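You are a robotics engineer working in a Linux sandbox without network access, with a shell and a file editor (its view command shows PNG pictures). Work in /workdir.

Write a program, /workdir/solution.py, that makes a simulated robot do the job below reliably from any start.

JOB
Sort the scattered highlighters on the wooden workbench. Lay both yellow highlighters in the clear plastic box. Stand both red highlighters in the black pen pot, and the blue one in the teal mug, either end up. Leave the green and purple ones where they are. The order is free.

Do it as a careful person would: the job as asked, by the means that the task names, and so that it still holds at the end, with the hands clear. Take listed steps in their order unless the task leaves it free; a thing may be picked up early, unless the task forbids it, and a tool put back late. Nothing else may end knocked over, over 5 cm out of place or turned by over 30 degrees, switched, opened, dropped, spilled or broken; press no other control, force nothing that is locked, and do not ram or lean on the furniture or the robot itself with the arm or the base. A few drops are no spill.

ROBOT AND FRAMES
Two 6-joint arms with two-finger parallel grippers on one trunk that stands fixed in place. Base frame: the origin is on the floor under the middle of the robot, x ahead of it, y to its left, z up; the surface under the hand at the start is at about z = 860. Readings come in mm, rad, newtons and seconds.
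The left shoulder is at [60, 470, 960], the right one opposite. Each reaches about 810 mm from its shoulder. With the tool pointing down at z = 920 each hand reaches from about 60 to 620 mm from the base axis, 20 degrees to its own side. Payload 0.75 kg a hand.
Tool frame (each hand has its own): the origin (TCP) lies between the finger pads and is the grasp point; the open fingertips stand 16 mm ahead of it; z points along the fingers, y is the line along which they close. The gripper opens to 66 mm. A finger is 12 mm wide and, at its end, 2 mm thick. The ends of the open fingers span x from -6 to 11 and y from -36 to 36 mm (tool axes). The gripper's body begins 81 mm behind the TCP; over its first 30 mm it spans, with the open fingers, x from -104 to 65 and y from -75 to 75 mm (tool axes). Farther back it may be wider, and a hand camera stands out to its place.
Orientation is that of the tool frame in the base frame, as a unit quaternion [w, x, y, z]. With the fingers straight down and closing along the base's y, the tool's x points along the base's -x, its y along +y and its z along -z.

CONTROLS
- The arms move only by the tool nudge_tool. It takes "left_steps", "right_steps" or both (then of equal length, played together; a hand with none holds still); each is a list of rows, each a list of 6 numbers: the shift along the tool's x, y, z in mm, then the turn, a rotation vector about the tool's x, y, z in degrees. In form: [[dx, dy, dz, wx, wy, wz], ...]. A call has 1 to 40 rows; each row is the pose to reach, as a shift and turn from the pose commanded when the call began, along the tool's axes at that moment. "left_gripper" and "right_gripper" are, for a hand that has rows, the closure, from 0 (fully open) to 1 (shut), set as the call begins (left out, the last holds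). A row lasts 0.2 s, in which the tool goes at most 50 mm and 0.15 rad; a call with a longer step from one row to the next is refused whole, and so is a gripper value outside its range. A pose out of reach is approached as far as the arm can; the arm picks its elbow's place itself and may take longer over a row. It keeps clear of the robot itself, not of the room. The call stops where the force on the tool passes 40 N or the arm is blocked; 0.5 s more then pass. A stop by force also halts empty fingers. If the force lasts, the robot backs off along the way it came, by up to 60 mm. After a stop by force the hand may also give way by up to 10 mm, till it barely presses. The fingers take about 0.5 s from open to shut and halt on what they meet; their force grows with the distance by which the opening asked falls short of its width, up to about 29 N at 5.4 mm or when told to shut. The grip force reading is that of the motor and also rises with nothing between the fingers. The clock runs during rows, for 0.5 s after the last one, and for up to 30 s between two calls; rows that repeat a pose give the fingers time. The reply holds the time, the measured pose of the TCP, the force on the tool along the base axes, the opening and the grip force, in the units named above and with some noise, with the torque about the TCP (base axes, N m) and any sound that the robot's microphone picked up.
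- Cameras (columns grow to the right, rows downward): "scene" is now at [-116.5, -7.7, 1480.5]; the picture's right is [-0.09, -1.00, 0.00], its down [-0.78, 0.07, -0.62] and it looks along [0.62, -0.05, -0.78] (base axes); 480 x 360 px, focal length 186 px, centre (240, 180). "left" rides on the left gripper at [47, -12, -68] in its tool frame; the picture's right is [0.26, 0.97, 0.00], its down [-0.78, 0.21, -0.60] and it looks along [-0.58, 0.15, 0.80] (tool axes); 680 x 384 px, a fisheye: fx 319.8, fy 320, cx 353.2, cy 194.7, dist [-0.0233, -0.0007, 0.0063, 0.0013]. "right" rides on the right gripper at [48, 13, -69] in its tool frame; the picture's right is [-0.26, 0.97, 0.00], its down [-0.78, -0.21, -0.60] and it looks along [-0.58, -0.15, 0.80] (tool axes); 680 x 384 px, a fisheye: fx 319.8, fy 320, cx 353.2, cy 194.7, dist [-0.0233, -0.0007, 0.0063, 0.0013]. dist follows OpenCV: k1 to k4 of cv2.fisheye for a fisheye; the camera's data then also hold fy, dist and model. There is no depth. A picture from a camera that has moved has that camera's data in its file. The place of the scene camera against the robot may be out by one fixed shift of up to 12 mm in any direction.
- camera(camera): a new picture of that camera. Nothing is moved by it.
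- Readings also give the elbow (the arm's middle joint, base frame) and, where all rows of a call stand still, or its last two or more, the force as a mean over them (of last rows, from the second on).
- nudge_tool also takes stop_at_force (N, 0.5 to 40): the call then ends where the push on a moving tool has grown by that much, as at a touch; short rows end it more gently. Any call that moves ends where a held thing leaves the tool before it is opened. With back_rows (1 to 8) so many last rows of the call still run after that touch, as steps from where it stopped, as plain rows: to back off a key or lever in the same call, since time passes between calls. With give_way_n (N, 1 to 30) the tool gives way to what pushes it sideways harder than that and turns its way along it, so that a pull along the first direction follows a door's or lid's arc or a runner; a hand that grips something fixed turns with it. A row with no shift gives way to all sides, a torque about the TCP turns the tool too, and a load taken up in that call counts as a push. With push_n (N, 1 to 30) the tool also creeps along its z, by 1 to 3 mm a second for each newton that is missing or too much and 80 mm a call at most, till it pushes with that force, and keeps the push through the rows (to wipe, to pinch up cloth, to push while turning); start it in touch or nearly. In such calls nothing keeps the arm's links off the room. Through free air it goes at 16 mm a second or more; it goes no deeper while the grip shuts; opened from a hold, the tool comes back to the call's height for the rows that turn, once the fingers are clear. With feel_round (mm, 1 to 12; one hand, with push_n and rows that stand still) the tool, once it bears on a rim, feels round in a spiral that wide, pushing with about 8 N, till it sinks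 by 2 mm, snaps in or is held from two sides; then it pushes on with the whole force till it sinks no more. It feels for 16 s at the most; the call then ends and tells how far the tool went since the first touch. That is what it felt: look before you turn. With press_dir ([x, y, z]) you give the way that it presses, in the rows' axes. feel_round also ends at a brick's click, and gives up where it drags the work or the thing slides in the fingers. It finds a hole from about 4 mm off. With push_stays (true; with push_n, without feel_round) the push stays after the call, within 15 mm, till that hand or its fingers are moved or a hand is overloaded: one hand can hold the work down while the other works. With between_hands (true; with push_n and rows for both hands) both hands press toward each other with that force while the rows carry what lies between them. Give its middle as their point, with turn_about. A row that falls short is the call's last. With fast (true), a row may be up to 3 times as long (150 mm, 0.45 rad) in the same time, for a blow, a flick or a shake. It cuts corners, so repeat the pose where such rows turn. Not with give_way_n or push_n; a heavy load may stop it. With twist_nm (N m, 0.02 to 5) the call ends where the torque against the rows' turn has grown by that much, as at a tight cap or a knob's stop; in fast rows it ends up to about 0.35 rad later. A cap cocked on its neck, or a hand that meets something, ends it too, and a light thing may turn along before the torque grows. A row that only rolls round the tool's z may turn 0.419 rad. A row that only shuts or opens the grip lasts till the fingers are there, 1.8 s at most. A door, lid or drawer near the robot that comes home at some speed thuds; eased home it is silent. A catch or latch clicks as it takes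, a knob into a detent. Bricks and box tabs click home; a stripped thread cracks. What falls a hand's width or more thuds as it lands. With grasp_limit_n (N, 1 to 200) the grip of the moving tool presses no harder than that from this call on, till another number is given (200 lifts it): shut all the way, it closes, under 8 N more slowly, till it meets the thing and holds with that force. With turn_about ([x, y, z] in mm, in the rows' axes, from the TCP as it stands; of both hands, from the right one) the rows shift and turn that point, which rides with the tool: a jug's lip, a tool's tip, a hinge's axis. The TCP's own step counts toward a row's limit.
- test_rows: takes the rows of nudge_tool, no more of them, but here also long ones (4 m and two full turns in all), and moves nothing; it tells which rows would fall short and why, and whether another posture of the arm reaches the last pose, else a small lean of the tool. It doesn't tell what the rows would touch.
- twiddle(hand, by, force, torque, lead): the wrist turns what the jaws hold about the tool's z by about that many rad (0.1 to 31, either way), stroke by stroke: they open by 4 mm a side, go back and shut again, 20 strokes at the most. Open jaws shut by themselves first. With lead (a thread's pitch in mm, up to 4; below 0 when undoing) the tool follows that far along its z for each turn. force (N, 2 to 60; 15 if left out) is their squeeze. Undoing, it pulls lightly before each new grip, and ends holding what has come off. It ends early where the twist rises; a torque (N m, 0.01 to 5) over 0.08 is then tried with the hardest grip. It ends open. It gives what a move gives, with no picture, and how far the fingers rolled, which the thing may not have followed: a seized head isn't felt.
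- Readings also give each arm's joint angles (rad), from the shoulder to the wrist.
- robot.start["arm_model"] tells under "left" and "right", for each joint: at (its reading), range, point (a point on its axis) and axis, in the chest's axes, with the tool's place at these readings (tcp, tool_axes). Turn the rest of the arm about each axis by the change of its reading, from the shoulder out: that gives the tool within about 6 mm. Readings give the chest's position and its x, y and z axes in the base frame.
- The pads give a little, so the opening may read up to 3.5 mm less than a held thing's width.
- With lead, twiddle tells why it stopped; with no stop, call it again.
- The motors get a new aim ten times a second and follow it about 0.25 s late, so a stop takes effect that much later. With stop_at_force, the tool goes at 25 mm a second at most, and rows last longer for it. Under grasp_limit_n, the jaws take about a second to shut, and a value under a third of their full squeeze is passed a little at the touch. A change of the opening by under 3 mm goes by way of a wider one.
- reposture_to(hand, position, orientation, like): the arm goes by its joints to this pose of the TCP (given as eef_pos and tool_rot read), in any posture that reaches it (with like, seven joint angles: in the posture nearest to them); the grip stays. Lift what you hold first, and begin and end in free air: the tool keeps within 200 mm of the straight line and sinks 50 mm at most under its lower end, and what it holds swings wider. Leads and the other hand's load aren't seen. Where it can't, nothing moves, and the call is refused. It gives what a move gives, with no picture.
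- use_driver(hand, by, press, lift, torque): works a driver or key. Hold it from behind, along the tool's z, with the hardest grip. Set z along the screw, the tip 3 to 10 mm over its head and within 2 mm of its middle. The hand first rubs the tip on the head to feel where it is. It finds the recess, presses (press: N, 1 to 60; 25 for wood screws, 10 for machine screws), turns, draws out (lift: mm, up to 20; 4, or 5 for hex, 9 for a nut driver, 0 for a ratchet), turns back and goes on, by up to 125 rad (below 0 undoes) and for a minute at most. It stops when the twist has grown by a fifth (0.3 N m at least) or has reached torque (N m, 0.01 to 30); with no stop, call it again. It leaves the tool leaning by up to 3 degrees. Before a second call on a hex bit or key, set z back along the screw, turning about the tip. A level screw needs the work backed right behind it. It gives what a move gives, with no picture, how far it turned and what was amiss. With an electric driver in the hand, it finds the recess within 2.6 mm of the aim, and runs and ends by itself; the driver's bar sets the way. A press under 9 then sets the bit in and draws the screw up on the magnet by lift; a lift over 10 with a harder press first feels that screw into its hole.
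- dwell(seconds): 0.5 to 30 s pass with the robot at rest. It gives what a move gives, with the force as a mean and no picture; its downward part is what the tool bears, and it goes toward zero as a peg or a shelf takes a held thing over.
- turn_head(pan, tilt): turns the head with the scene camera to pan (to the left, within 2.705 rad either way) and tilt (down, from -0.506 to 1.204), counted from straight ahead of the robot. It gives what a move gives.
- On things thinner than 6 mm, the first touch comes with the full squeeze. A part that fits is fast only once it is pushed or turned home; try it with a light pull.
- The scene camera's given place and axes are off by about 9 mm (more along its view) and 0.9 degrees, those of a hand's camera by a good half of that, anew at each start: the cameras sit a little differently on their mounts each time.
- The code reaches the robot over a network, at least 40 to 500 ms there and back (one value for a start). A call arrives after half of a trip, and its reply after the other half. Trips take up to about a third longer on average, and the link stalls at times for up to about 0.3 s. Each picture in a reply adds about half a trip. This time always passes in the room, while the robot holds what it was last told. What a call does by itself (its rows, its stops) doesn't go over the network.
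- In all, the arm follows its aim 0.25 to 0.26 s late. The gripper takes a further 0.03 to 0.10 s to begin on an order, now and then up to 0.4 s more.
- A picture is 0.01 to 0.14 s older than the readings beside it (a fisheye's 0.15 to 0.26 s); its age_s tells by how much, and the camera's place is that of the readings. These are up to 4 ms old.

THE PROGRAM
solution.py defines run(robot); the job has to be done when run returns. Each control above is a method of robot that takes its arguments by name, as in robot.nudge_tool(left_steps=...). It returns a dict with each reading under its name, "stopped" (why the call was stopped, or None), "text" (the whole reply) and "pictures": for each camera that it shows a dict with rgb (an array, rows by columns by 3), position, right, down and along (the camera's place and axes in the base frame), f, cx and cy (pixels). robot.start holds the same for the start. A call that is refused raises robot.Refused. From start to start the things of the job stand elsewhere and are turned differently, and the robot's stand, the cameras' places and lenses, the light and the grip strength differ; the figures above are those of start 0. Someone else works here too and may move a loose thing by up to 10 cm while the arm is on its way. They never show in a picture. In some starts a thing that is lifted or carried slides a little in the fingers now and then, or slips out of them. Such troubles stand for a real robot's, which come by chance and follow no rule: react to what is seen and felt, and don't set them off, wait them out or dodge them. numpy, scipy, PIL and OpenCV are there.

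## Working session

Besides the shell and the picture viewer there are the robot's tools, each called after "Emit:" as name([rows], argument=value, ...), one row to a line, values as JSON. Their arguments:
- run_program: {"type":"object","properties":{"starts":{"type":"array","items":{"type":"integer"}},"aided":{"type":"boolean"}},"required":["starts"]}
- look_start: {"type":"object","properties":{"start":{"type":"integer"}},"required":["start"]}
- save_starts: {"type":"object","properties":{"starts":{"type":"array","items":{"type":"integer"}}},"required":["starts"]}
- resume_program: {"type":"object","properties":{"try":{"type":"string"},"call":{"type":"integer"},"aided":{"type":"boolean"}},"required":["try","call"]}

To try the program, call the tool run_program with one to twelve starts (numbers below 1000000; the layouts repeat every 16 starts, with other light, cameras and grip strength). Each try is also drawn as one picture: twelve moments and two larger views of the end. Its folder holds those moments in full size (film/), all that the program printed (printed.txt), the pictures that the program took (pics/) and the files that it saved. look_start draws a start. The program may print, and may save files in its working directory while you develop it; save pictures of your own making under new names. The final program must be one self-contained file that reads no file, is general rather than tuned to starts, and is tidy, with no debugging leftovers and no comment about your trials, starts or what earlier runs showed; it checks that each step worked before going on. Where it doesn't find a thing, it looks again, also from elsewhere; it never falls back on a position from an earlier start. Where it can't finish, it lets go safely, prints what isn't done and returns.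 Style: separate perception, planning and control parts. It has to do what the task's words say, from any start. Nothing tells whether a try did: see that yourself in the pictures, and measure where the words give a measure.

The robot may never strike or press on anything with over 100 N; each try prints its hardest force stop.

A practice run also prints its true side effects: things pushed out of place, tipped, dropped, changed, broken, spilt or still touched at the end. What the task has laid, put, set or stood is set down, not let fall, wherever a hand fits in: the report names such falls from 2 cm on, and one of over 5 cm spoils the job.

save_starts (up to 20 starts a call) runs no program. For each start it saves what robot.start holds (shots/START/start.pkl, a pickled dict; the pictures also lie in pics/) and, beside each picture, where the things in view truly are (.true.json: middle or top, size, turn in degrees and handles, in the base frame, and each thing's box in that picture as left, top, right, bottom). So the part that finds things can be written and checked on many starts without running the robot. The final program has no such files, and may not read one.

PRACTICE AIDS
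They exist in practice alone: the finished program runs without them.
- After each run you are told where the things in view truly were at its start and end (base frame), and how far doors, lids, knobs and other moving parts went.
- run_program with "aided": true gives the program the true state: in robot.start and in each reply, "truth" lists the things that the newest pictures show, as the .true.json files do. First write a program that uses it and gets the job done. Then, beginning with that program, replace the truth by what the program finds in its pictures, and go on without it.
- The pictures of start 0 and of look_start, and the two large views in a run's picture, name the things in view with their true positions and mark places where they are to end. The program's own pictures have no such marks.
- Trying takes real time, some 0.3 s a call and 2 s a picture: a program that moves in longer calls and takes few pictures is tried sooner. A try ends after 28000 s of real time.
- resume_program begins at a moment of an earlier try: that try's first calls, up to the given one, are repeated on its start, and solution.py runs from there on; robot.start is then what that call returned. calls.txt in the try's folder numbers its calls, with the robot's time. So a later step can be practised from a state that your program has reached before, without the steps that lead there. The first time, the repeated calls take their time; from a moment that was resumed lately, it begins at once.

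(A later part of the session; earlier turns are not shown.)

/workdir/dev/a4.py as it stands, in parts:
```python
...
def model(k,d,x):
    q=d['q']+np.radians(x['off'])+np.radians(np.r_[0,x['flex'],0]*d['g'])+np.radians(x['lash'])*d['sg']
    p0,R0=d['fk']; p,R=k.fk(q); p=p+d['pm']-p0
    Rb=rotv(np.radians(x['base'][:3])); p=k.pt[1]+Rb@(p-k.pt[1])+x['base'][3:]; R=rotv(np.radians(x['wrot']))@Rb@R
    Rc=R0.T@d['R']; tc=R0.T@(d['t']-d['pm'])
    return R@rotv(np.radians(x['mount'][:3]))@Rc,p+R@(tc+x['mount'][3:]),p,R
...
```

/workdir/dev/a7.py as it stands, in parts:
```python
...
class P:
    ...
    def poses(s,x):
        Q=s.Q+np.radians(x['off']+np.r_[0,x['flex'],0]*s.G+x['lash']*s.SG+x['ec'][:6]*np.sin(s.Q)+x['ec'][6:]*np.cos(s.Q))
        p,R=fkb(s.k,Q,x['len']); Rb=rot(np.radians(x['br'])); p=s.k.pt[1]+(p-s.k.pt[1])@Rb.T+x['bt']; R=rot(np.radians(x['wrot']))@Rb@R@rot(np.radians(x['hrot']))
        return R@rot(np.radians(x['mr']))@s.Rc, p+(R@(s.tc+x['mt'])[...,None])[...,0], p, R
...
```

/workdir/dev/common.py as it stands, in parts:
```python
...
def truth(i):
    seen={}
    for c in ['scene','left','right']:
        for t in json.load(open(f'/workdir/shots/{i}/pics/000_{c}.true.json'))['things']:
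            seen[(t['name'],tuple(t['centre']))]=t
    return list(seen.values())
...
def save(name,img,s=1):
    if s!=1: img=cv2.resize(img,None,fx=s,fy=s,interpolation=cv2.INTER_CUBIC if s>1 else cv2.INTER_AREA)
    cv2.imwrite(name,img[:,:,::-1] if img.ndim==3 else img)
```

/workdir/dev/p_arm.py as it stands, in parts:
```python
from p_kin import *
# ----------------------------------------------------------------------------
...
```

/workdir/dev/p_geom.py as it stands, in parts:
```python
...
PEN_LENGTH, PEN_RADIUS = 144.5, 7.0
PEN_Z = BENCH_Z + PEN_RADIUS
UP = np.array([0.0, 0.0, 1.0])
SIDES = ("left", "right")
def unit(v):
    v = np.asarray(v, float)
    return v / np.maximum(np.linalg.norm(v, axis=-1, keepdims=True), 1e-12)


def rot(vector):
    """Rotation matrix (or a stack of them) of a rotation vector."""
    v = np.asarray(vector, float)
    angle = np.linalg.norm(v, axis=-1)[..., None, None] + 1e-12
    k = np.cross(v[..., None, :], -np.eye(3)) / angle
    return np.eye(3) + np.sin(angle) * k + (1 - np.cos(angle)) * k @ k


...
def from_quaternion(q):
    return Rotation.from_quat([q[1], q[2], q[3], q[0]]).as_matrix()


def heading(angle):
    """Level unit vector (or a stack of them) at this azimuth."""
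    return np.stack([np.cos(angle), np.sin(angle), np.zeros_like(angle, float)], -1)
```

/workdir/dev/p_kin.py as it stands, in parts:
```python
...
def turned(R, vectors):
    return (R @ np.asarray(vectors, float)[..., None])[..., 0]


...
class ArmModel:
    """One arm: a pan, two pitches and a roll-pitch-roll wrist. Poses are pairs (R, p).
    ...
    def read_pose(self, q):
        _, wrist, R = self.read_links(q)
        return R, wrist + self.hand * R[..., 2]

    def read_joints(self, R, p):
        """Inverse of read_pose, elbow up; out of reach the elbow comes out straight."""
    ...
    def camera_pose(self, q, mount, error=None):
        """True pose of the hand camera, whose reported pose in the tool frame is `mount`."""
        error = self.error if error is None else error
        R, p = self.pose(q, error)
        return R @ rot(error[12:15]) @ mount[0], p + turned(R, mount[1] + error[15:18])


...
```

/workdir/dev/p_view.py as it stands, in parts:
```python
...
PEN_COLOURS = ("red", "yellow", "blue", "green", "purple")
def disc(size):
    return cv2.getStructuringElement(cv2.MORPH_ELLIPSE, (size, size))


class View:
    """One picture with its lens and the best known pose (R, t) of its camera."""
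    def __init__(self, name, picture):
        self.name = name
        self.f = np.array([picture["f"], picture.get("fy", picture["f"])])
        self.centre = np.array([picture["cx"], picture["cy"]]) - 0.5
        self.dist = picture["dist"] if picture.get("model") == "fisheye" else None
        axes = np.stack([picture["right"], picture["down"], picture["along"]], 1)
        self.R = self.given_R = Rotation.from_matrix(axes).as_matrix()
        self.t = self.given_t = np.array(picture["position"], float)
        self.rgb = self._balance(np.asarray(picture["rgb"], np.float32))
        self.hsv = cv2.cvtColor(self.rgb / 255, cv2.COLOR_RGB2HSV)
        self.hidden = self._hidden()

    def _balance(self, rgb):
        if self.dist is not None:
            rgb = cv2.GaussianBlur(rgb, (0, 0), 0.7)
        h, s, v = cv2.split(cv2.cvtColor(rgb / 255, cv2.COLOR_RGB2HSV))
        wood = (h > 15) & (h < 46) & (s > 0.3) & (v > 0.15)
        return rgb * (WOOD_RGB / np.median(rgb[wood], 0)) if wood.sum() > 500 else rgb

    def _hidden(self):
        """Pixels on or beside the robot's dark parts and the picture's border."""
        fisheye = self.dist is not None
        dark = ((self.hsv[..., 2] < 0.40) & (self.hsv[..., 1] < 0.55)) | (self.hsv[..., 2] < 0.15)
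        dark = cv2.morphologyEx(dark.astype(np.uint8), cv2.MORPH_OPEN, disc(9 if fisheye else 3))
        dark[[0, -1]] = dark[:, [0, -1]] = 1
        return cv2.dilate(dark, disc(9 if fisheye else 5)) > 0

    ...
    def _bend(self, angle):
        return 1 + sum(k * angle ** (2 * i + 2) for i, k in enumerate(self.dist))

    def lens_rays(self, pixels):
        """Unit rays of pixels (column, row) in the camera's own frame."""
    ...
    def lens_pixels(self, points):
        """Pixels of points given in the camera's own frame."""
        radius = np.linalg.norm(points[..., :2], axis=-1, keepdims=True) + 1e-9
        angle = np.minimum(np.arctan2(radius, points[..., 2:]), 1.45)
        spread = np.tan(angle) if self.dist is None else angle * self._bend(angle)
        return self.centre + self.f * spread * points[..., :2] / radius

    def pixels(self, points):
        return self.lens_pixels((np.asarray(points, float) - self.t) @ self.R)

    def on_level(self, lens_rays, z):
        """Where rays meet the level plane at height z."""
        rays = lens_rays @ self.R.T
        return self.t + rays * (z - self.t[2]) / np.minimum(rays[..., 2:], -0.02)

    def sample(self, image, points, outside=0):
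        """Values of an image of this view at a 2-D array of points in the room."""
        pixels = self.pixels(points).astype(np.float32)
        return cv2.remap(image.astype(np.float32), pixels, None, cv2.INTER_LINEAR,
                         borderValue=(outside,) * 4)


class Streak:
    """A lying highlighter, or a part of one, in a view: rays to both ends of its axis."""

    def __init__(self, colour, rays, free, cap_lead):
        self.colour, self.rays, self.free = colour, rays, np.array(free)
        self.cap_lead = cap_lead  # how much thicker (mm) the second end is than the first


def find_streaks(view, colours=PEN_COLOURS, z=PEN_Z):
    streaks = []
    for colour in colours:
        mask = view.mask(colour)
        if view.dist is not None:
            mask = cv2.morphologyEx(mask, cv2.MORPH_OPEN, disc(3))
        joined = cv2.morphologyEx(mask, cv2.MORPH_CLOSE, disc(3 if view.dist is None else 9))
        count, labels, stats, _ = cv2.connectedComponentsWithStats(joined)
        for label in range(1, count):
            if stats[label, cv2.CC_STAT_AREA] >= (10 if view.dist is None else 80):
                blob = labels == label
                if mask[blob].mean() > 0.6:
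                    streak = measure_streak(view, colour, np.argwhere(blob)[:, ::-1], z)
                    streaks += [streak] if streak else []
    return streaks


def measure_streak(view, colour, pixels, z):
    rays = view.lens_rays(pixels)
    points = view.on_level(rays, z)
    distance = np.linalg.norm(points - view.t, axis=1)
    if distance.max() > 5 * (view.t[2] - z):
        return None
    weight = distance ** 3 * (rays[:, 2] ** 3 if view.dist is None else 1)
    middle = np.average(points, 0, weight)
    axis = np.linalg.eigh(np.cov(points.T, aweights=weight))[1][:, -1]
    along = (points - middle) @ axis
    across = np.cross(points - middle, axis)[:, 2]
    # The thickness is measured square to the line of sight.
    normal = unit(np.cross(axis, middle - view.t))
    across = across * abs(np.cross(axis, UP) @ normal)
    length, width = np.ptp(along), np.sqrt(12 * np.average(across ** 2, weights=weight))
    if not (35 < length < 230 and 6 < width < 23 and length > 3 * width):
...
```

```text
truly, at the start (base frame, mm): highlighter middle [376.0, -16.0, 867.0], turned 5.0 degrees; plastic box middle [556.0, -21.0, 893.0], turned 100.0 degrees; highlighter middle [303.0, -26.0, 867.0], turned 5.0 degrees; highlighter middle [344.0, 174.0, 867.0], turned -5.0 degrees; pen pot middle [550.0, 259.0, 909.0], turned 129.0 degrees; highlighter middle [425.0, 164.0, 867.0], turned 5.0 degrees; highlighter middle [420.0, -176.0, 867.0], turned -10.0 degrees; mug middle [540.0, -201.0, 907.0], turned -136.0 degrees; highlighter cap middle [347.0, 230.0, 870.0], turned -5.0 degrees; highlighter cap middle [296.0, 29.0, 870.0], turned 5.0 degrees; highlighter cap middle [423.0, 220.0, 870.0], turned 5.0 degrees; highlighter cap middle [373.0, 40.0, 870.0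], turned 5.0 degrees; highlighter cap middle [427.0, -121.0, 870.0], turned -10.0 degrees; highlighter cap middle [505.0, -7.0, 874.0], turned 88.0 degrees; highlighter middle [561.0, -7.0, 871.0], turned 88.0 degrees
truly, at the end (base frame, mm): highlighter middle [376.0, -16.0, 867.0], turned 5.0 degrees; plastic box middle [556.0, -21.0, 893.0], turned 100.0 degrees; highlighter middle [303.0, -26.0, 867.0], turned 5.0 degrees; highlighter middle [344.0, 174.0, 867.0], turned -5.0 degrees; pen pot middle [550.0, 259.0, 909.0], turned 129.0 degrees; highlighter middle [425.0, 164.0, 867.0], turned 5.0 degrees; highlighter middle [420.0, -176.0, 867.0], turned -10.0 degrees; mug middle [540.0, -201.0, 907.0], turned -136.0 degrees; highlighter cap middle [347.0, 230.0, 870.0], turned -5.0 degrees; highlighter cap middle [423.0, 220.0, 870.0], turned 5.0 degrees; highlighter cap middle [427.0, -121.0, 870.0], turned -10.0 degrees; highlighter cap middle [296.0, 29.0, 870.0], turned 5.0 degrees; highlighter cap middle [373.0, 40.0, 870.0], turned 5.0 degrees
left (400, 200, 960, -90, 30) 1.82 [ 0.8 -1.3 -0.6] [-0.6  1.8 -0. ] [-0.5 -0.8  2.1] [ 1.  -0.3  0.6] [ 1. 17.  5. -1.  0.  6.]
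left (400, 200, 900, -90, 30) 1.91 [-0.5 -1.3  0.8] [-0.2  0.5 -0.1] [ 0.9  1.1 -0.7] [ 1.3  0.1 -0.2] [ 2. 20.  0.  6.  1. -1.]
left (400, 200, 930, -90, 30) 1.87 [-2.6  0.8 -2.9] [-0.1 -0.8  1. ] [ 0.6 -1.1  2. ] [ 0.6  0.5 -0.1] [-2. 16.  5.  7. -4. -6.]
left (400, 200, 920, -90, 30) 1.88 [-0.   0.  -0.2] [-0.2  0.8 -0.7] [-0.6 -0.1 -0.7] [ 0.3 -0.3 -0.7] [ 0. 22.  6.  2. -0.  4.]
left (470, 80, 1080, 120, -40) 1.27 [-1.5  0.3 -0.7] [ 1.5 -0.6  1.8] [ 0.2 -0.3 -4.7] [-0.5  0.1 -1.5] [-1. 30.  5.  5.  6. -3.]
left (520, 60, 1040, 130, -55) 1.43 [-0.3  0.6  5.8] [-0.4 -0.2  0.9] [ 0.1  0.7 -0.5] [ 0.2 -0.  -0.3] [ 1. 20.  8. -6.  3.  1.]
left (560, 30, 1040, 130, -55) 1.13 [ 0.3  0.7 -1.6] [0.1 0.1 0. ] [ 1.6 -0.2  0.7] [-0.8  0.5 -4.9] [ 3. 25. 15. -6. -3.  3.]
left (500, 100, 1080, -30, 30) 0.98 [ 0.3 -1.3 -0.6] [ 0.4 -0.3  0.5] [ 0.8  0.7 -0.4] [-1.  -0.2  0.2] [ 1. 30.  9. -4. -2.  5.]
left (580, 100, 1080, -35, 55) 1.21 [-0.  -0.7 -1.3] [ 0.2 -0.1 -0.5] [ 0.2  0.1 -0.4] [ 0.1  0.2 -0.2] [ 0. 36.  2. -1.  7. -5.]
right (400, 200, 960, -90, 30) 1.82 [0.2 1.1 2. ] [-0.5  0.1 -0.2] [ 0.5 -1.5 -0.6] [ 0.   0.4 -0.1] [-1. 20.  7. -4.  2.  1.]
right (400, 200, 900, -90, 30) 1.91 [-0.1  1.6  0.5] [-0.9 -1.4 -2. ] [0.7 0.1 0.7] [0.4 0.2 0.1] [ 0. 22.  5. -5.  1. -1.]
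right (400, 200, 930, -90, 30) 1.87 [-1.1  0.7 -0. ] [ 0.5 -0.6  0.7] [ 0.6 -0.4  0.3] [ 0.   0.8 -0.2] [ 0. 22.  4. -2.  2. -1.]
right (400, 200, 920, -90, 30) 1.88 [-0.2 -0.6  0.2] [-0.8  0.6 -0.6] [ 0.6 -0.8 -0.7] [0.2 0.  0.4] [-1. 19. 12.  3. -6. -4.]
right (470, 80, 1080, 120, -40) 1.27 [-1.5 -0.3 -1.3] [0.9 0.7 0.1] [-0.9  0.  -2.3] [ 0.4 -0.4 -0.5] [ 1. 24. 11. -2.  4. -0.]
right (520, 60, 1040, 130, -55) 1.43 [ 1.  -0.2  3.6] [-0.8  0.3  0. ] [-0.4 -0.  -0.4] [ 0.7 -1.  -0.5] [-0. 20. 12. -6.  1.  5.]
right (560, 30, 1040, 130, -55) 1.13 [-0.3  0.2 -0.7] [0.  0.6 0.1] [ 1.  -0.1  0. ] [ 0.3  0.2 -1. ] [-2. 27.  6.  6.  2. -9.]
right (500, 100, 1080, -30, 30) 0.98 [ 0.  -0.5  2.4] [-0.7  1.2 -4.2] [ 0.8 -1.9  2.2] [-1.   0.6  1.6] [-0. 23.  6.  1.  5. -3.]
right (580, 100, 1080, -35, 55) 1.21 [ 0.3  0.6 -5. ] [-0.2 -1.4 -0.5] [-0.2  0.7  2.4] [-0.3  0.3  1.7] [ 1. 22. 11.  1.  1. -0.]
```

```bash
cd /workdir/dev; cat > logs.py <<'E'
import pickle, glob, numpy as np
import common as C
from p_geom import *
np.set_printoptions(precision=1,suppress=True,linewidth=200)
def load(run): return pickle.load(open(f'/workdir/runs/{run}/log.pkl','rb'))
def pics(log):
    """(camera, picture, last readings, truth)"""
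    last=None
    for i,(n,k,r) in enumerate(log):
        if n=='camera': yield k['camera'],r['pictures'][k['camera']],last,r.get('truth')
        elif 'left_eef_pos' in r: last=r
def tpens(T):
    P=[]
    for t in T:
        if t['name']=='highlighter' and t['centre'][2]<869 and t['centre'][0]<500:
            a=np.radians(t['yaw']+90); c=np.array(t['centre'])+7.75*heading(a); P.append([c[0],c[1],a])
    P.sort(key=lambda a:a[0]); return list(zip(['yellow','red','yellow','blue','red'],map(np.array,P)))
def u8(v): return np.clip(v.rgb,0,255).astype(np.uint8).copy()
S5=[0,2,3,4,7,8,9,11,12,13,14,15]
E
python - <<'E'
from logs import *
from p_view import *
ims=[]
for s in S5:
    st,L=load(f'005_start{s}'); c,p,last,T=next(pics(L)); v=View(c,p); S=find_streaks(v)
    im=u8(v); c=v.pixels([500,0,870]).round().astype(int); o=np.array([c[0]-105,c[1]-55])
    im=cv2.resize(im[o[1]:o[1]+105,o[0]:o[0]+210],None,fx=3,fy=3,interpolation=cv2.INTER_CUBIC)
    for k in S:
        uv=(v.lens_pixels(k.rays)-o+.5)*3-.5
        for q,f in zip(uv,k.free): cv2.circle(im,tuple(int(x) for x in q.round()),3,(255,255,255) if f else (255,0,255),1)
    ims.append(im); print(s,p['position'],[(k.colour[0],int(np.linalg.norm(np.diff(v.on_level(k.rays,867),axis=0)))) for k in S])
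C.save('/tmp/a.png',np.vstack([np.hstack(ims[i:i+3]) for i in range(0,12,3)]))
E
```

```text
0 [ -98.1    0.1 1510.7] [('r', 138), ('r', 140), ('y', 137), ('y', 136), ('b', 122), ('g', 112), ('g', 128), ('p', 110), ('p', 75)]
2 [ -98.2    0.1 1510.7] [('r', 149), ('r', 151), ('y', 145), ('y', 146), ('b', 130), ('g', 126), ('g', 137), ('p', 66)]
3 [ -98.2    0.  1510.6] [('r', 142), ('r', 141), ('y', 137), ('y', 139), ('b', 129), ('g', 122), ('g', 61), ('p', 110), ('p', 79)]
4 [ -98.2   -0.  1510.7] [('r', 146), ('r', 146), ('y', 144), ('y', 143), ('b', 131), ('g', 126), ('g', 137), ('p', 48), ('p', 79)]
7 [ -98.2    0.  1510.8] [('r', 140), ('r', 142), ('y', 66), ('y', 141), ('y', 144), ('b', 125), ('g', 126), ('g', 130), ('p', 33), ('p', 63)]
8 [ -98.2   -0.1 1510.7] [('r', 142), ('r', 142), ('y', 135), ('y', 138), ('b', 130), ('g', 120), ('g', 132), ('p', 91)]
9 [ -98.1    0.1 1510.9] [('r', 142), ('r', 142), ('y', 141), ('y', 142), ('b', 131), ('g', 120), ('g', 131), ('p', 60), ('p', 83)]
11 [ -98.2   -0.2 1510.7] [('r', 148), ('r', 149), ('y', 145), ('y', 147), ('b', 131), ('g', 126), ('g', 129), ('p', 34), ('p', 86)]
12 [ -98.2   -0.2 1510.6] [('r', 141), ('r', 145), ('y', 143), ('y', 80), ('y', 142), ('b', 133), ('g', 133), ('g', 138), ('p', 73), ('p', 83)]
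13 [ -98.1    0.1 1510.8] [('r', 141), ('r', 142), ('y', 140), ('y', 142), ('b', 129), ('g', 123), ('g', 127), ('p', 107), ('p', 77)]
14 [ -98.2    0.1 1510.6] [('r', 146), ('r', 145), ('y', 143), ('y', 139), ('b', 126), ('g', 124), ('g', 131), ('p', 74)]
15 [ -98.1    0.1 1510.9] [('r', 145), ('r', 148), ('y', 144), ('y', 142), ('b', 134), ('g', 141), ('g', 136), ('p', 89), ('p', 81)]
```

View /tmp/a.png

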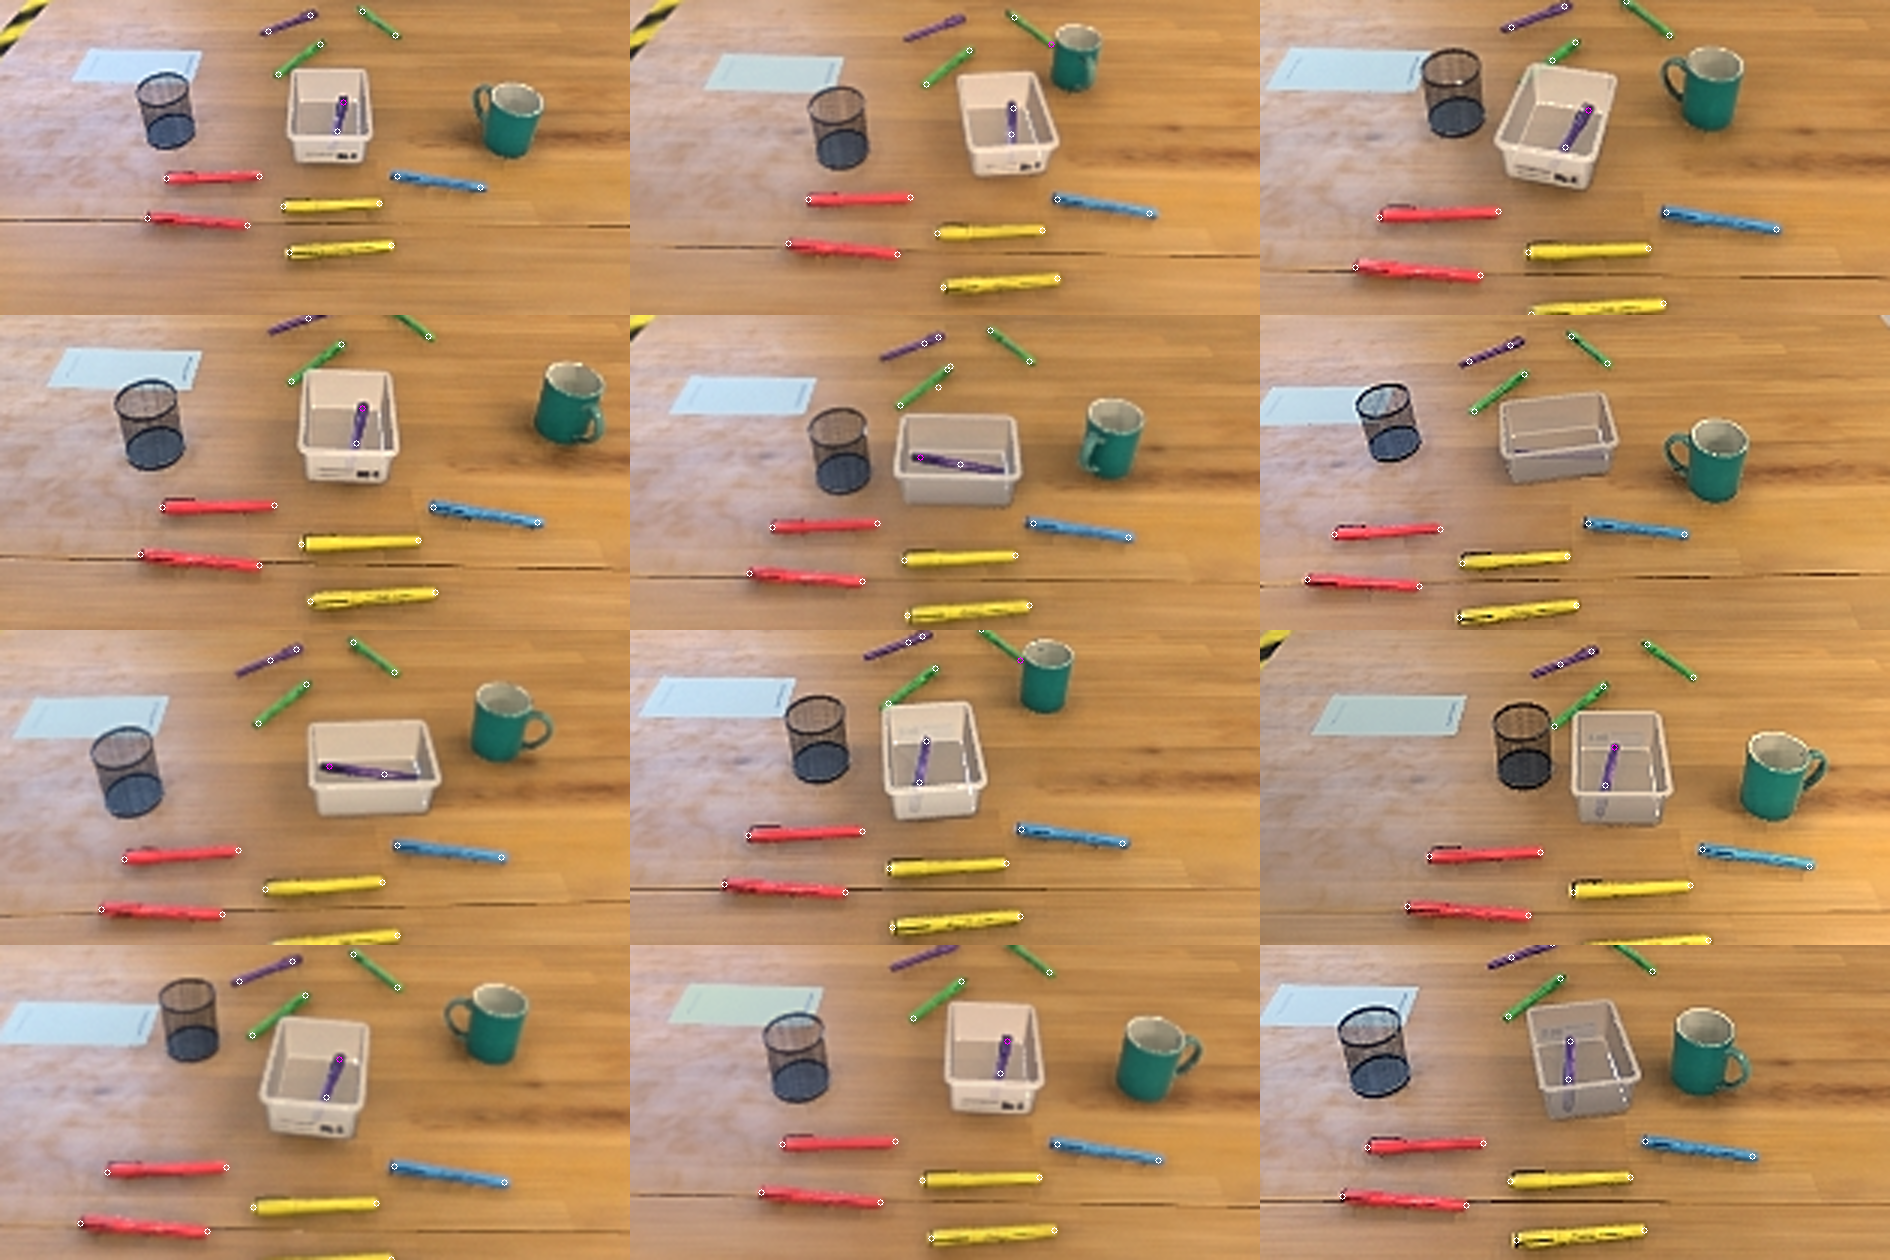

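```bash
cd /workdir/dev; python - <<'E'
from logs import *
from p_view import *
from scipy.optimize import least_squares
# rectified box averages (scene, pose refined on true pens) and hand views
import a7
OUT=pickle.load(open('/tmp/OUT.pkl','rb'))
rows=[]
g=np.arange(-110,110,1.0); X,Y=np.meshgrid(g,g[20:-20])
for key,st,idx in ((('004_start6','left'),6,(21,22,6)),(('004_start10','right'),10,(21,6,22)),(('004_start5','left'),5,(21,22,19))):
    Pb,pens,O,x=OUT[key]; R,t=Pb.poses(x)[:2]; b=[t for t in C.truth(st) if t['name']=='plastic box'][0]; a=np.radians(b['yaw']+90)
    row=[]
    for i in idx[:2]:
        v=Pb.V[i]; v.R,v.t=R[i],t[i]
        for z in (925,863):
            P=np.r_[b['centre'][:2],z]+X[...,None]*heading(a)+Y[...,None]*heading(a+np.pi/2)
            im=cv2.resize(np.clip(v.sample(v.rgb,P),0,255).astype(np.uint8),None,fx=2,fy=2)
            for hx,hy in ((87,66),) if z>900 else ((75,52),): cv2.rectangle(im,(220-2*hx,180-2*hy),(220+2*hx,180+2*hy),(0,0,255),1)
            row.append(im)
    rows.append(np.hstack(row))
C.save('/tmp/a.png',np.vstack(rows))
E
```

```text
Traceback (most recent call last):
  File "<stdin>", line 6, in <module>
AttributeError: Can't get attribute 'P' on <module '__main__' from '<stdin>'>
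```

View /tmp/a.png

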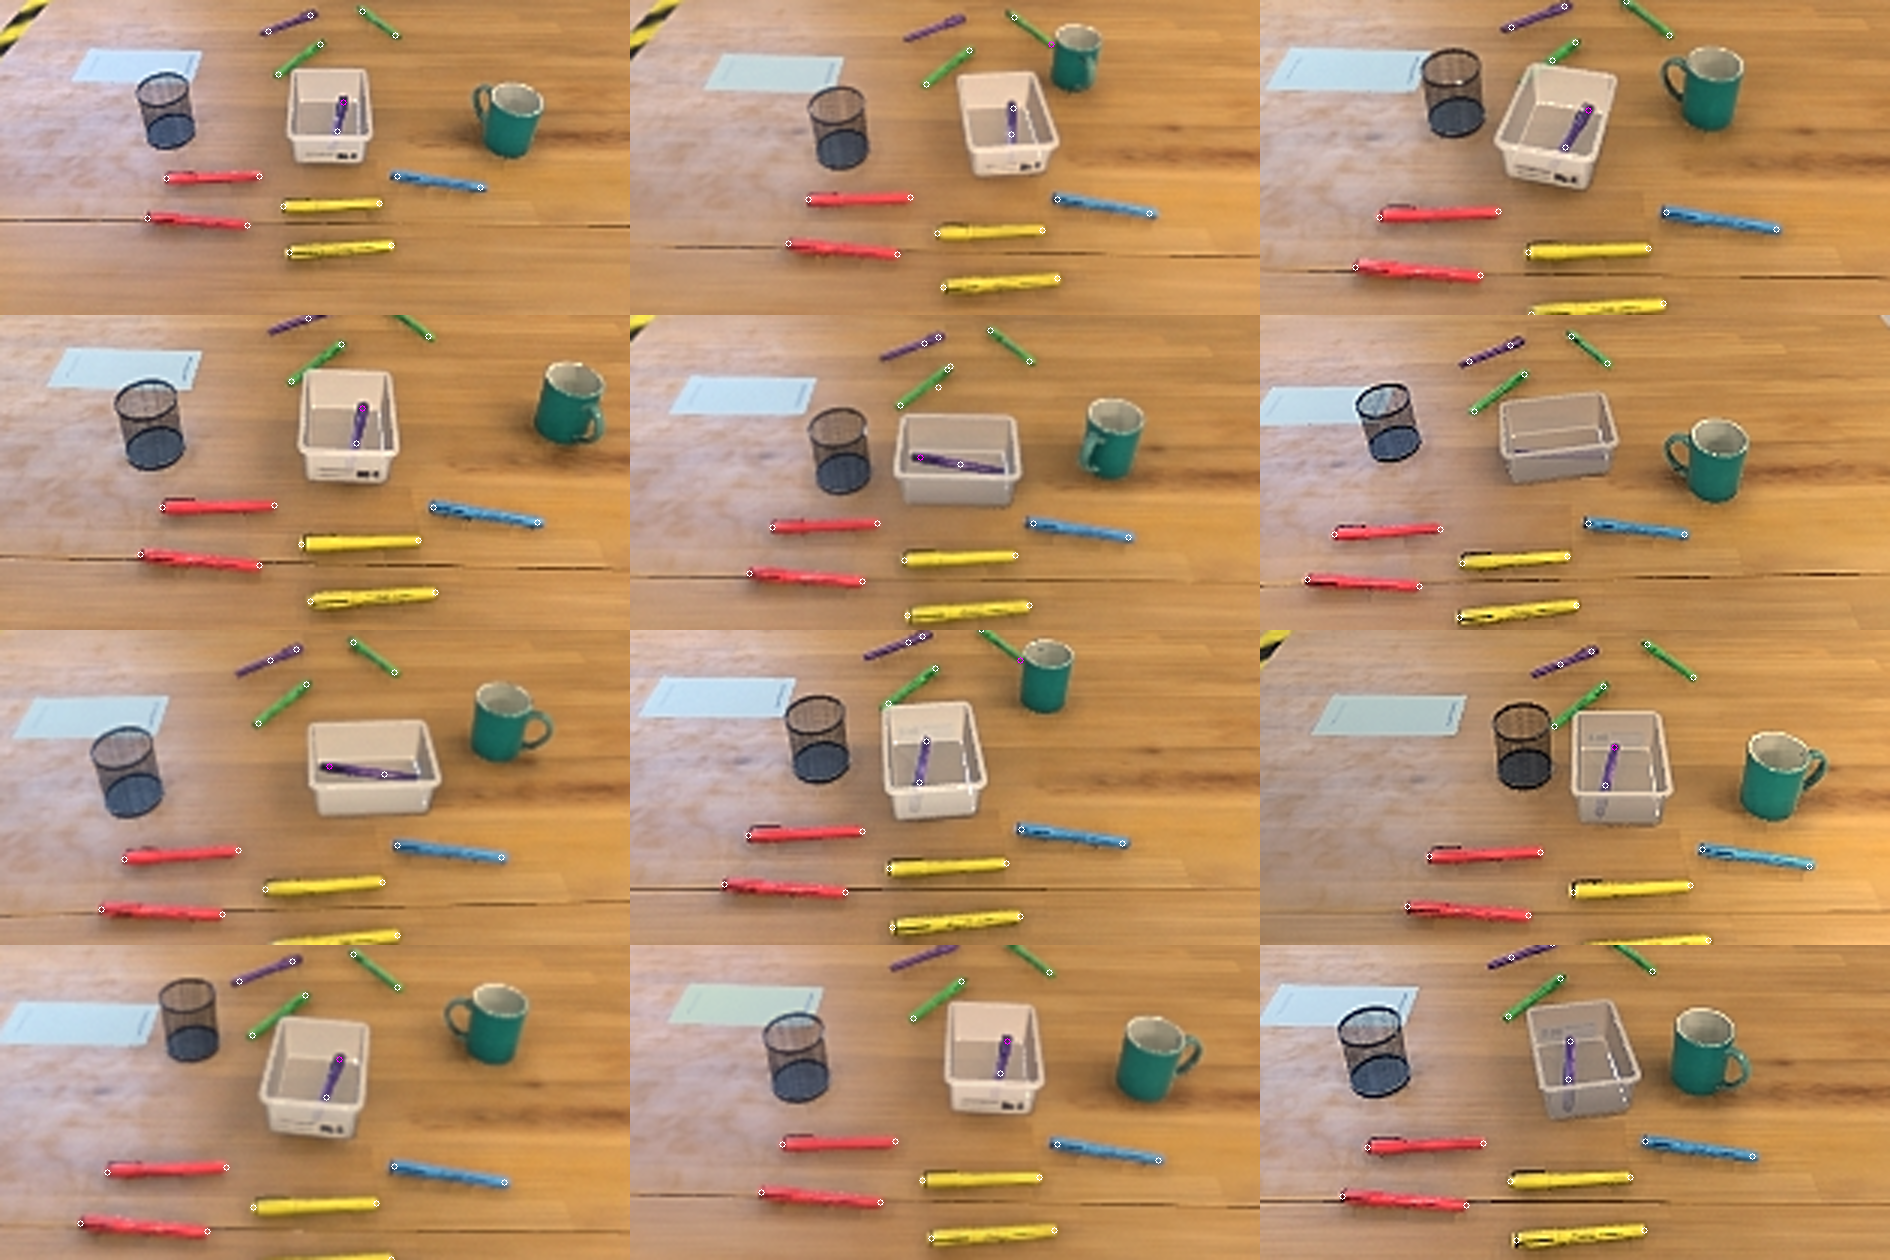

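```bash
cd /workdir/dev; python - <<'E'
s=open('p_view.py').read()
a=s.index('class Streak:'); 
s=s[:a]+'''class Streak:
    """A lying highlighter, or a part of one, in a view: rays to both ends of its axis.

    An end is free if it is the highlighter's own end, not the edge of something before it.
    """

    def __init__(self, colour, rays, free):
        self.colour, self.rays, self.free = colour, rays, np.array(free)


def find_streaks(view):
    streaks = []
    for colour in PEN_COLOURS:
        mask = view.mask(colour)
        if view.fisheye:
            mask = cv2.morphologyEx(mask, cv2.MORPH_OPEN, disc(3))
        joined = cv2.morphologyEx(mask, cv2.MORPH_CLOSE, disc(9 if view.fisheye else 3))
        count, labels, stats, _ = cv2.connectedComponentsWithStats(joined)
        for label in range(1, count):
            if stats[label, cv2.CC_STAT_AREA] >= (80 if view.fisheye else 10):
                blob = labels == label
                if mask[blob].mean() > 0.6:
                    streaks.append(measure_streak(view, colour, np.argwhere(blob)[:, ::-1]))
    return [streak for streak in streaks if streak]


def measure_streak(view, colour, pixels):
    """The streak of a coloured blob, or None if it hasn't a lying highlighter's shape."""
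    rays = view.lens_rays(pixels)
    points = view.on_level(rays, PEN_Z)
    distance, height = np.linalg.norm(points - view.t, axis=1), view.t[2] - PEN_Z
    if distance.max() > 5 * height:
        return None
    area = distance ** 3 * (1 if view.fisheye else rays[:, 2] ** 3)
    middle = np.average(points, 0, area)
    axis = np.linalg.eigh(np.cov(points.T, aweights=area))[1][:, -1]
    along = (points - middle) @ axis
    across = (points - middle) @ unit(np.cross(axis, middle - view.t))
    length, width = np.ptp(along), np.sqrt(12 * np.average(across ** 2, weights=area))
    if not (35 < length < 230 and 6 < width < 23 and length > 3 * width):
        return None
    ends, free = [], []
    for sign in (-1, 1):
        reach = (sign * along).max()
        tip = sign * along > reach - 3 - distance / view.f[0]
        free.append(not view.hidden[pixels[tip, 1], pixels[tip, 0]].any())
        overhang = 4.5 * abs((middle + sign * reach * axis - view.t) @ axis) / height
        ends.append(middle + sign * (reach - overhang) * axis)
    if not view.fisheye:  # a few pixels across, its middle is surer than its ends
        whole = abs(length - PEN_LENGTH) < 27 and all(free)
        free = [whole, whole]
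        if whole:
            ends = (np.mean(ends, 0) + middle) / 2 + np.outer([-0.5, 0.5], axis) * PEN_LENGTH
    return Streak(colour, unit(np.array(ends) - view.t) @ view.R, free)
'''
s=s.replace('''        self.dist = picture["dist"] if picture.get("model") == "fisheye" else None
''','''        self.fisheye = picture.get("model") == "fisheye"
        self.dist = picture.get("dist")
''').replace('''        fisheye = self.dist is not None
''','').replace('disc(9 if fisheye else 3)','disc(9 if self.fisheye else 3)').replace('disc(9 if fisheye else 5)','disc(9 if self.fisheye else 5)')
s=s.replace('if self.dist is not None:','if self.fisheye:').replace('np.tan(angle) if self.dist is None else angle * self._bend(angle)','angle * self._bend(angle) if self.fisheye else np.tan(angle)')
s=s.replace('from p_geom import *','from p_kin import *')
open('p_view.py','w').write(s)
E
cat > p_calib.py <<'E'
from p_view import *
# ----------------------------------------------------------------------------
# Perception: calibration of arms and cameras on the lying highlighters
# ----------------------------------------------------------------------------
FINGERTIP_CORNERS = np.array([[7.7, -33.8, 16.0], [7.7, 33.8, 16.0]])  # tool frame, fully open


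class Pen:
    """A highlighter, given by its middle and its axis."""

    def __init__(self, colour, middle, axis):
        self.colour, self.middle, self.axis = colour, np.array(middle, float), unit(axis)

    @classmethod
    def lying(cls, colour, x, y, azimuth):
        return cls(colour, [x, y, PEN_Z], heading(azimuth))

    @property
    def place(self):
        return np.r_[self.middle[:2], np.arctan2(self.axis[1], self.axis[0])]

    def offset(self, other):
        """How far the ends of two highlighters lie apart, whichever way round."""
        shift, axis = other.middle - self.middle, other.axis * np.sign(other.axis @ self.axis)
        swing = (axis - self.axis) * PEN_LENGTH / 2
        return max(np.linalg.norm(shift + swing), np.linalg.norm(shift - swing))


def whole_pens(view):
    """The lying highlighters that a view shows from end to end."""
    pens = []
    for streak in find_streaks(view):
        a, b = view.on_level(streak.rays, PEN_Z)
        if streak.free.all() and abs(np.linalg.norm(b - a) - PEN_LENGTH) < 14:
            pens.append(Pen(streak.colour, (a + b) / 2, b - a))
    return pens


def sighting_error(R, t, rays, free, places):
    """Angles (as vectors) by which rays to streak ends miss highlighters lying at `places`."""
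    rays = turned(R, rays)
    axis = heading(places[..., 2])
    middle = places * [1, 1, 0] + PEN_Z * UP
    hit = t + rays * (PEN_Z - t[..., 2:]) / np.minimum(rays[..., 2:], -0.05)
    along = ((hit - middle) * axis).sum(-1)
    half = PEN_LENGTH / 2
    along = np.where(free, np.sign(along) * half, np.clip(along, -half, half))
    return unit(middle + along[..., None] * axis - t) - rays


def find_fingertips(views):
    """Rays to the corners of the open fingertips, which stand still in a hand camera's views."""
    zoom, view = 4, views[0]
    still = np.percentile([v.rgb[..., 0] for v in views], 75, axis=0).astype(np.float32)
    still = cv2.resize(still, None, fx=zoom, fy=zoom, interpolation=cv2.INTER_CUBIC)
    dark = (np.argwhere(still < 105)[:, ::-1] + 0.5) / zoom - 0.5
    corners = []
    for corner in FINGERTIP_CORNERS:
        points = np.array([corner - [3, 0, 0], corner * [0.65, 1.08, 0]])
        tip, behind = view.lens_pixels((points - view.mount[1]) @ view.mount[0])
        near = dark[np.linalg.norm(dark - tip, axis=1) < 75]
        if len(near) < 3:
            return None
        corners.append(near[np.argsort(near @ (unit(tip - behind) + [0, -1]))[-3:]].mean(0))
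    return view.lens_rays(corners)


class Calibration:
    """Fits the errors of both arms and all cameras so that all views agree on the bench."""

    SCENE_SPREAD = np.r_[np.radians([1.0] * 3), [10] * 3]
    PEN_SPREAD = np.array([40, 40, 0.3])
    PIXEL = {"left": 1 / 320, "right": 1 / 320, "scene": 1 / 400}  # noise of a ray (rad)

    def __init__(self, models):
        self.models = models
        self.errors = {side: model.error for side, model in models.items()}
        self.errors["scene"] = np.zeros(6)
        self.fingertips = {}

    def view(self, name, picture, q=None):
        """The view of a picture; q holds the joint readings of the arm that took it."""
        view = View(name, picture)
        if name in self.models:
            R, p = self.models[name].read_pose(q)
            view.q, view.mount = q, (R.T @ view.given_R, R.T @ (view.given_t - p))
        self.correct([view])
        return view

    def correct(self, views):
        for view in views:
            R, t = self._cameras(view.name, [view], self.errors[view.name])
            view.R, view.t = R[0], t[0]

    def _cameras(self, name, views, error):
        if name in self.models:
            mounts = [np.array(part) for part in zip(*(view.mount for view in views))]
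            return self.models[name].camera_pose(np.array([v.q for v in views]), mounts, error)
        return (rot(error[:3]) @ [view.given_R for view in views],
                error[3:] + [view.given_t for view in views])

    def _match(self, name, views, pens, gate):
        """Streak ends, each with the highlighter it fits within the gate, and the misfit of all."""
        self.correct(views)
        ends, misfit = [], 0.0
        for number, view in enumerate(views):
            for streak in view.streaks:
                alike = [i for i, pen in enumerate(pens) if pen.colour == streak.colour]
                if alike:
                    places = np.array([pens[i].place for i in alike])[:, None]
                    miss = sighting_error(view.R, view.t, streak.rays, streak.free, places)
                    miss = np.linalg.norm(miss, axis=-1) / self.PIXEL[name] / gate
                    miss = (miss.min(1) + np.minimum(miss.max(1), 1.5)) / 2
                    misfit += min(miss.min(), 1)
                    if miss.min() < 1:
                        ends += [(number, alike[miss.argmin()], ray, free)
                                 for ray, free in zip(streak.rays, streak.free)]
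        return [np.array(column) for column in zip(*ends)], misfit

    def _fingertip_error(self, name, mount, error):
        if self.fingertips.get(name) is None:
            return np.zeros(0)
        rays = self.fingertips[name] @ (rot(error[12:15]) @ mount[0]).T
        return (unit(FINGERTIP_CORNERS - mount[1] - error[15:18]) - rays).ravel()

    def _adjust(self, views, pens, gate):
        """One robust least-squares fit of the cameras in `views` and of the highlighters."""
        sightings = {name: self._match(name, views[name], pens, gate)[0] for name in views}
        spreads = [ArmModel.SPREAD if name in self.models else self.SCENE_SPREAD for name in views]
        cuts = np.cumsum([len(spread) for spread in spreads])
        first_places = np.array([pen.place for pen in pens])

        def unpack(x):
            *parts, shifts = np.split(x, cuts)
            return ({name: part * spread for name, part, spread in zip(views, parts, spreads)},
                    first_places + shifts.reshape(-1, 3) * self.PEN_SPREAD)

        def residuals(x):
            errors, places = unpack(x)
            misses = []
            for name, error in errors.items():
                if sightings[name]:
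                    view, pen, rays, free = sightings[name]
                    R, t = self._cameras(name, views[name], error)
                    miss = sighting_error(R[view], t[view], rays, free, places[pen])
                    misses.append(miss.ravel() / self.PIXEL[name])
                if name in self.models:
                    miss = self._fingertip_error(name, views[name][0].mount, error)
                    misses.append(miss / self.PIXEL[name])
            misses, scale = np.concatenate(misses), gate / 4
            return np.r_[np.sign(misses) * scale * np.sqrt(np.log1p((misses / scale) ** 2)), x]

        start = [self.errors[name] / spread for name, spread in zip(views, spreads)]
        start = np.concatenate(start + [np.zeros(first_places.size)])
        errors, places = unpack(least_squares(residuals, start, ftol=1e-3, max_nfev=15).x)
        for name, error in errors.items():
            self.errors[name][:] = error
        return [Pen.lying(pen.colour, *place) for pen, place in zip(pens, places)]

    def _fit_arm(self, side, views, pens):
        """A first fit of one arm, begun from several forearm rolls as that offset is the largest."""
        views = {name: views[name] for name in (side, "scene")}
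        fits = []
        for roll in np.radians([0, -8, 8]):
            for name in views:
                self.errors[name][:] = 0
            self.errors[side][3], fitted = roll, pens
            for gate in (50, 28, 14):
                fitted = self._adjust(views, fitted, gate)
            fits.append((self._match(side, views[side], fitted, 10)[1], self.errors[side].copy()))
        self.errors[side][:] = min(fits, key=lambda fit: fit[0])[1]

    def fit(self, views, pens):
        """Calibrate on views (listed by camera) of highlighters at about these places.

        Returns the highlighters where they truly lie and the share of streaks that they explain.
        """
        everything = sum(views.values(), [])
        for view in everything:
            view.streaks = find_streaks(view)
        for side in self.models:
            self.fingertips[side] = find_fingertips(views[side])
            self._fit_arm(side, views, pens)
        for gate in (40, 20, 10, 7):
            self.correct(everything)
            for view in everything:
                view.streaks = find_streaks(view)
            pens = self._adjust(views, pens, gate)
        self.correct(everything)
        agreement = min(1 - self._match(side, views[side], pens, 10)[1]
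                        / max(sum(len(view.streaks) for view in views[side]), 1)
                        for side in self.models)
        return pens, agreement
E
cat > t_cal.py <<'E'
from logs import *
from p_calib import *
import time,sys
def getviews(run):
    st,L=load(run); cal=Calibration({s:ArmModel(st,s) for s in SIDES}); V={'left':[],'right':[],'scene':[]}
    for c,p,last,T in pics(L):
        q=cal.models[c].read_joints(from_quaternion(last[c+'_tool_rot']),np.array(last[c+'_eef_pos'])) if c in SIDES else None
        V[c].append(cal.view(c,p,q))
    return cal,V
if __name__=='__main__':
  OUT={}
  for s in S5:
    cal,V=getviews(f'005_start{s}'); t=time.time()
    pens=[p for p in whole_pens(V['scene'][0])]
    pens,ag=cal.fit({'left':V['left'][:7],'right':V['right'][:7],'scene':V['scene'][:1]},pens); t=time.time()-t
    TP=tpens(C.truth(s)); A=[];B=[]
    for c,p in TP:
        k=min([k for k in pens if k.colour==c],key=lambda k:np.linalg.norm(k.middle[:2]-p[:2])); A.append(k.middle[:2]); B.append(p[:2])
    A=np.array(A)@[1,1j]; B=np.array(B)@[1,1j]; r=np.vdot(A-A.mean(),B-B.mean()); r/=abs(r); e=(A-A.mean())*r+B.mean()-B
    out=f'{s} t{t:.1f} n{len(pens)} ag{ag:.2f} shape {np.abs(e).max():.1f} '
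    for side in SIDES:
        cal.correct(V[side]); E=[]
        for v in V[side][7:]:
            d=[min((np.linalg.norm(k.middle-p.middle) for k in pens if k.colour==p.colour),default=99) for p in whole_pens(v) if p.middle[0]<500]
            E.append(np.median(d) if d else -1)
        out+=f'| j4 {np.degrees(cal.errors[side][3]):.0f} mt{cal.errors[side][15:].round(0)} {np.array(E)} '
    print(out); OUT[s]=(cal,V,pens,(A.mean(),B.mean(),r))
  pickle.dump(OUT,open('/tmp/CAL.pkl','wb'))
E
python t_cal.py
```

```text
bash:  1925 Killed                     python t_cal.py
```

```bash
cd /workdir/dev; free -m; cat /sys/fs/cgroup/memory.max 2>/dev/null; df -h /tmp /workdir | cat; du -sh /tmp/*.pkl /workdir/runs; rm -f /tmp/*.pkl; sed -i "s/print(out); OUT\[s\]=(cal,V,pens,(A.mean(),B.mean(),r))/print(out,flush=True); OUT[s]=(cal.errors,pens,(A.mean(),B.mean(),r))/" t_cal.py; python t_cal.py
```

```text
               total        used        free      shared  buff/cache   available
Mem:            3984         237        3849          13          43        3747
Swap:              0           0           0
Filesystem      Size  Used Avail Use% Mounted on
/dev/vda        252G  6.7G   75G   9% /
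/dev/vda        252G  6.7G   75G   9% /
1.2G	/tmp/CAL.pkl
1.6G	/tmp/D.pkl
1.6G	/tmp/OUT.pkl
20M	/tmp/left5.pkl
20M	/tmp/right5.pkl
860M	/workdir/runs
0 t4.3 n8 ag0.69 shape 1.6 | j4 -2 mt[10. -3. -9.] [ 2.  -1.   1.3  2.6  0.4 -1.  -1.  -1.  -1. ] | j4 4 mt[-1.  1.  4.] [ 2.5 -1.   1.4  2.5  1.5 -1.  -1.  -1.  -1. ] 
2 t3.8 n6 ag0.75 shape 1.8 | j4 -2 mt[-4.  3.  0.] [ 5.6  2.4  4.   4.7  1.  -1.  -1.  -1.  -1. ] | j4 1 mt[ 3.  2. -2.] [ 1.6 -1.   4.4  5.2  0.6 -1.  -1.  -1.  -1. ] 
3 t3.8 n6 ag0.73 shape 1.2 | j4 3 mt[ 0. -1. -2.] [ 3.6  0.4  2.9  3.2  1.4 -1.  -1.  -1.  -1. ] | j4 1 mt[-6. -1.  1.] [ 3.5 -1.   7.6  8.1  0.8 -1.  -1.  -1.  -1. ] 
4 t4.0 n7 ag0.83 shape 1.4 | j4 -3 mt[  3.   4. -13.] [ 2.2  3.9  3.8  3.8  0.6 -1.  -1.  -1.  -1. ] | j4 1 mt[-3. -1.  2.] [ 1.5 -1.   1.9  3.8  0.6 -1.  -1.  -1.  -1. ] 
7 t3.8 n7 ag0.82 shape 1.7 | j4 4 mt[-7. -3. -0.] [ 0.8 -1.   0.8  1.1  1.  -1.  -1.  -1.  -1. ] | j4 -3 mt[ 1. -1. -4.] [ 2.9 -1.   4.7  6.6  0.8 -1.  -1.  -1.  -1. ] 
8 t3.8 n7 ag0.81 shape 2.5 | j4 -3 mt[ 2. -2.  2.] [ 0.8  1.5  1.5  1.1  1.7 -1.  -1.  -1.  -1. ] | j4 -2 mt[ 3.  2. -4.] [ 5.5 13.7  8.7 10.2  3.1  2.3  1.2 -1.  -1. ] 
9 t4.1 n7 ag0.80 shape 1.3 | j4 -2 mt[-7.  1. -1.] [ 5.7 -1.   4.9  4.6  0.7 -1.  -1.  -1.  -1. ] | j4 -3 mt[-4.  5.  1.] [ 2.1 -1.   6.4  6.   0.7 -1.  -1.  -1.  -1. ] 
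11 t4.2 n6 ag0.79 shape 1.3 | j4 -4 mt[3. 1. 3.] [ 3.3  1.2  4.2  4.7  0.7 -1.  -1.  -1.  -1. ] | j4 2 mt[ 1.  6. -3.] [ 2.5  6.7  4.   5.9  1.3 -1.  -1.  -1.  -1. ] 
12 t4.4 n7 ag0.75 shape 2.0 | j4 -2 mt[-2.  4.  8.] [ 4.1  0.5  2.6  0.8  1.6 -1.  -1.  -1.  -1. ] | j4 -0 mt[ -4.  -3. -12.] [ 1.5  0.7  1.5  5.3  2.8 -1.  -1.  -1.  -1. ] 
13 t4.1 n7 ag0.79 shape 1.5 | j4 1 mt[-1.  3. -5.] [ 1.8 -1.   2.1  2.7  0.8 -1.  -1.  -1.  -1. ] | j4 3 mt[-6. -4.  3.] [ 3.8 -1.   1.4 -1.   1.9 -1.  -1.  -1.  -1. ] 
14 t4.2 n7 ag0.81 shape 1.7 | j4 0 mt[-0.  3.  4.] [ 1.7  0.9  1.6  0.8  0.5  2.7 -1.  -1.  -1. ] | j4 -2 mt[-1.  1.  2.] [ 1.5  6.3  3.4  3.9  1.3 -1.  -1.  -1.  -1. ] 
15 t4.1 n7 ag0.81 shape 1.5 | j4 3 mt[-4. -1.  1.] [ 3.6  3.4  6.5  8.6  1.5 -1.  -1.  -1.  -1. ] | j4 -1 mt[-1. -2.  3.] [ 2.1 -1.   3.5  5.9  1.3 -1.  -1.  -1.  -1. ] 
```

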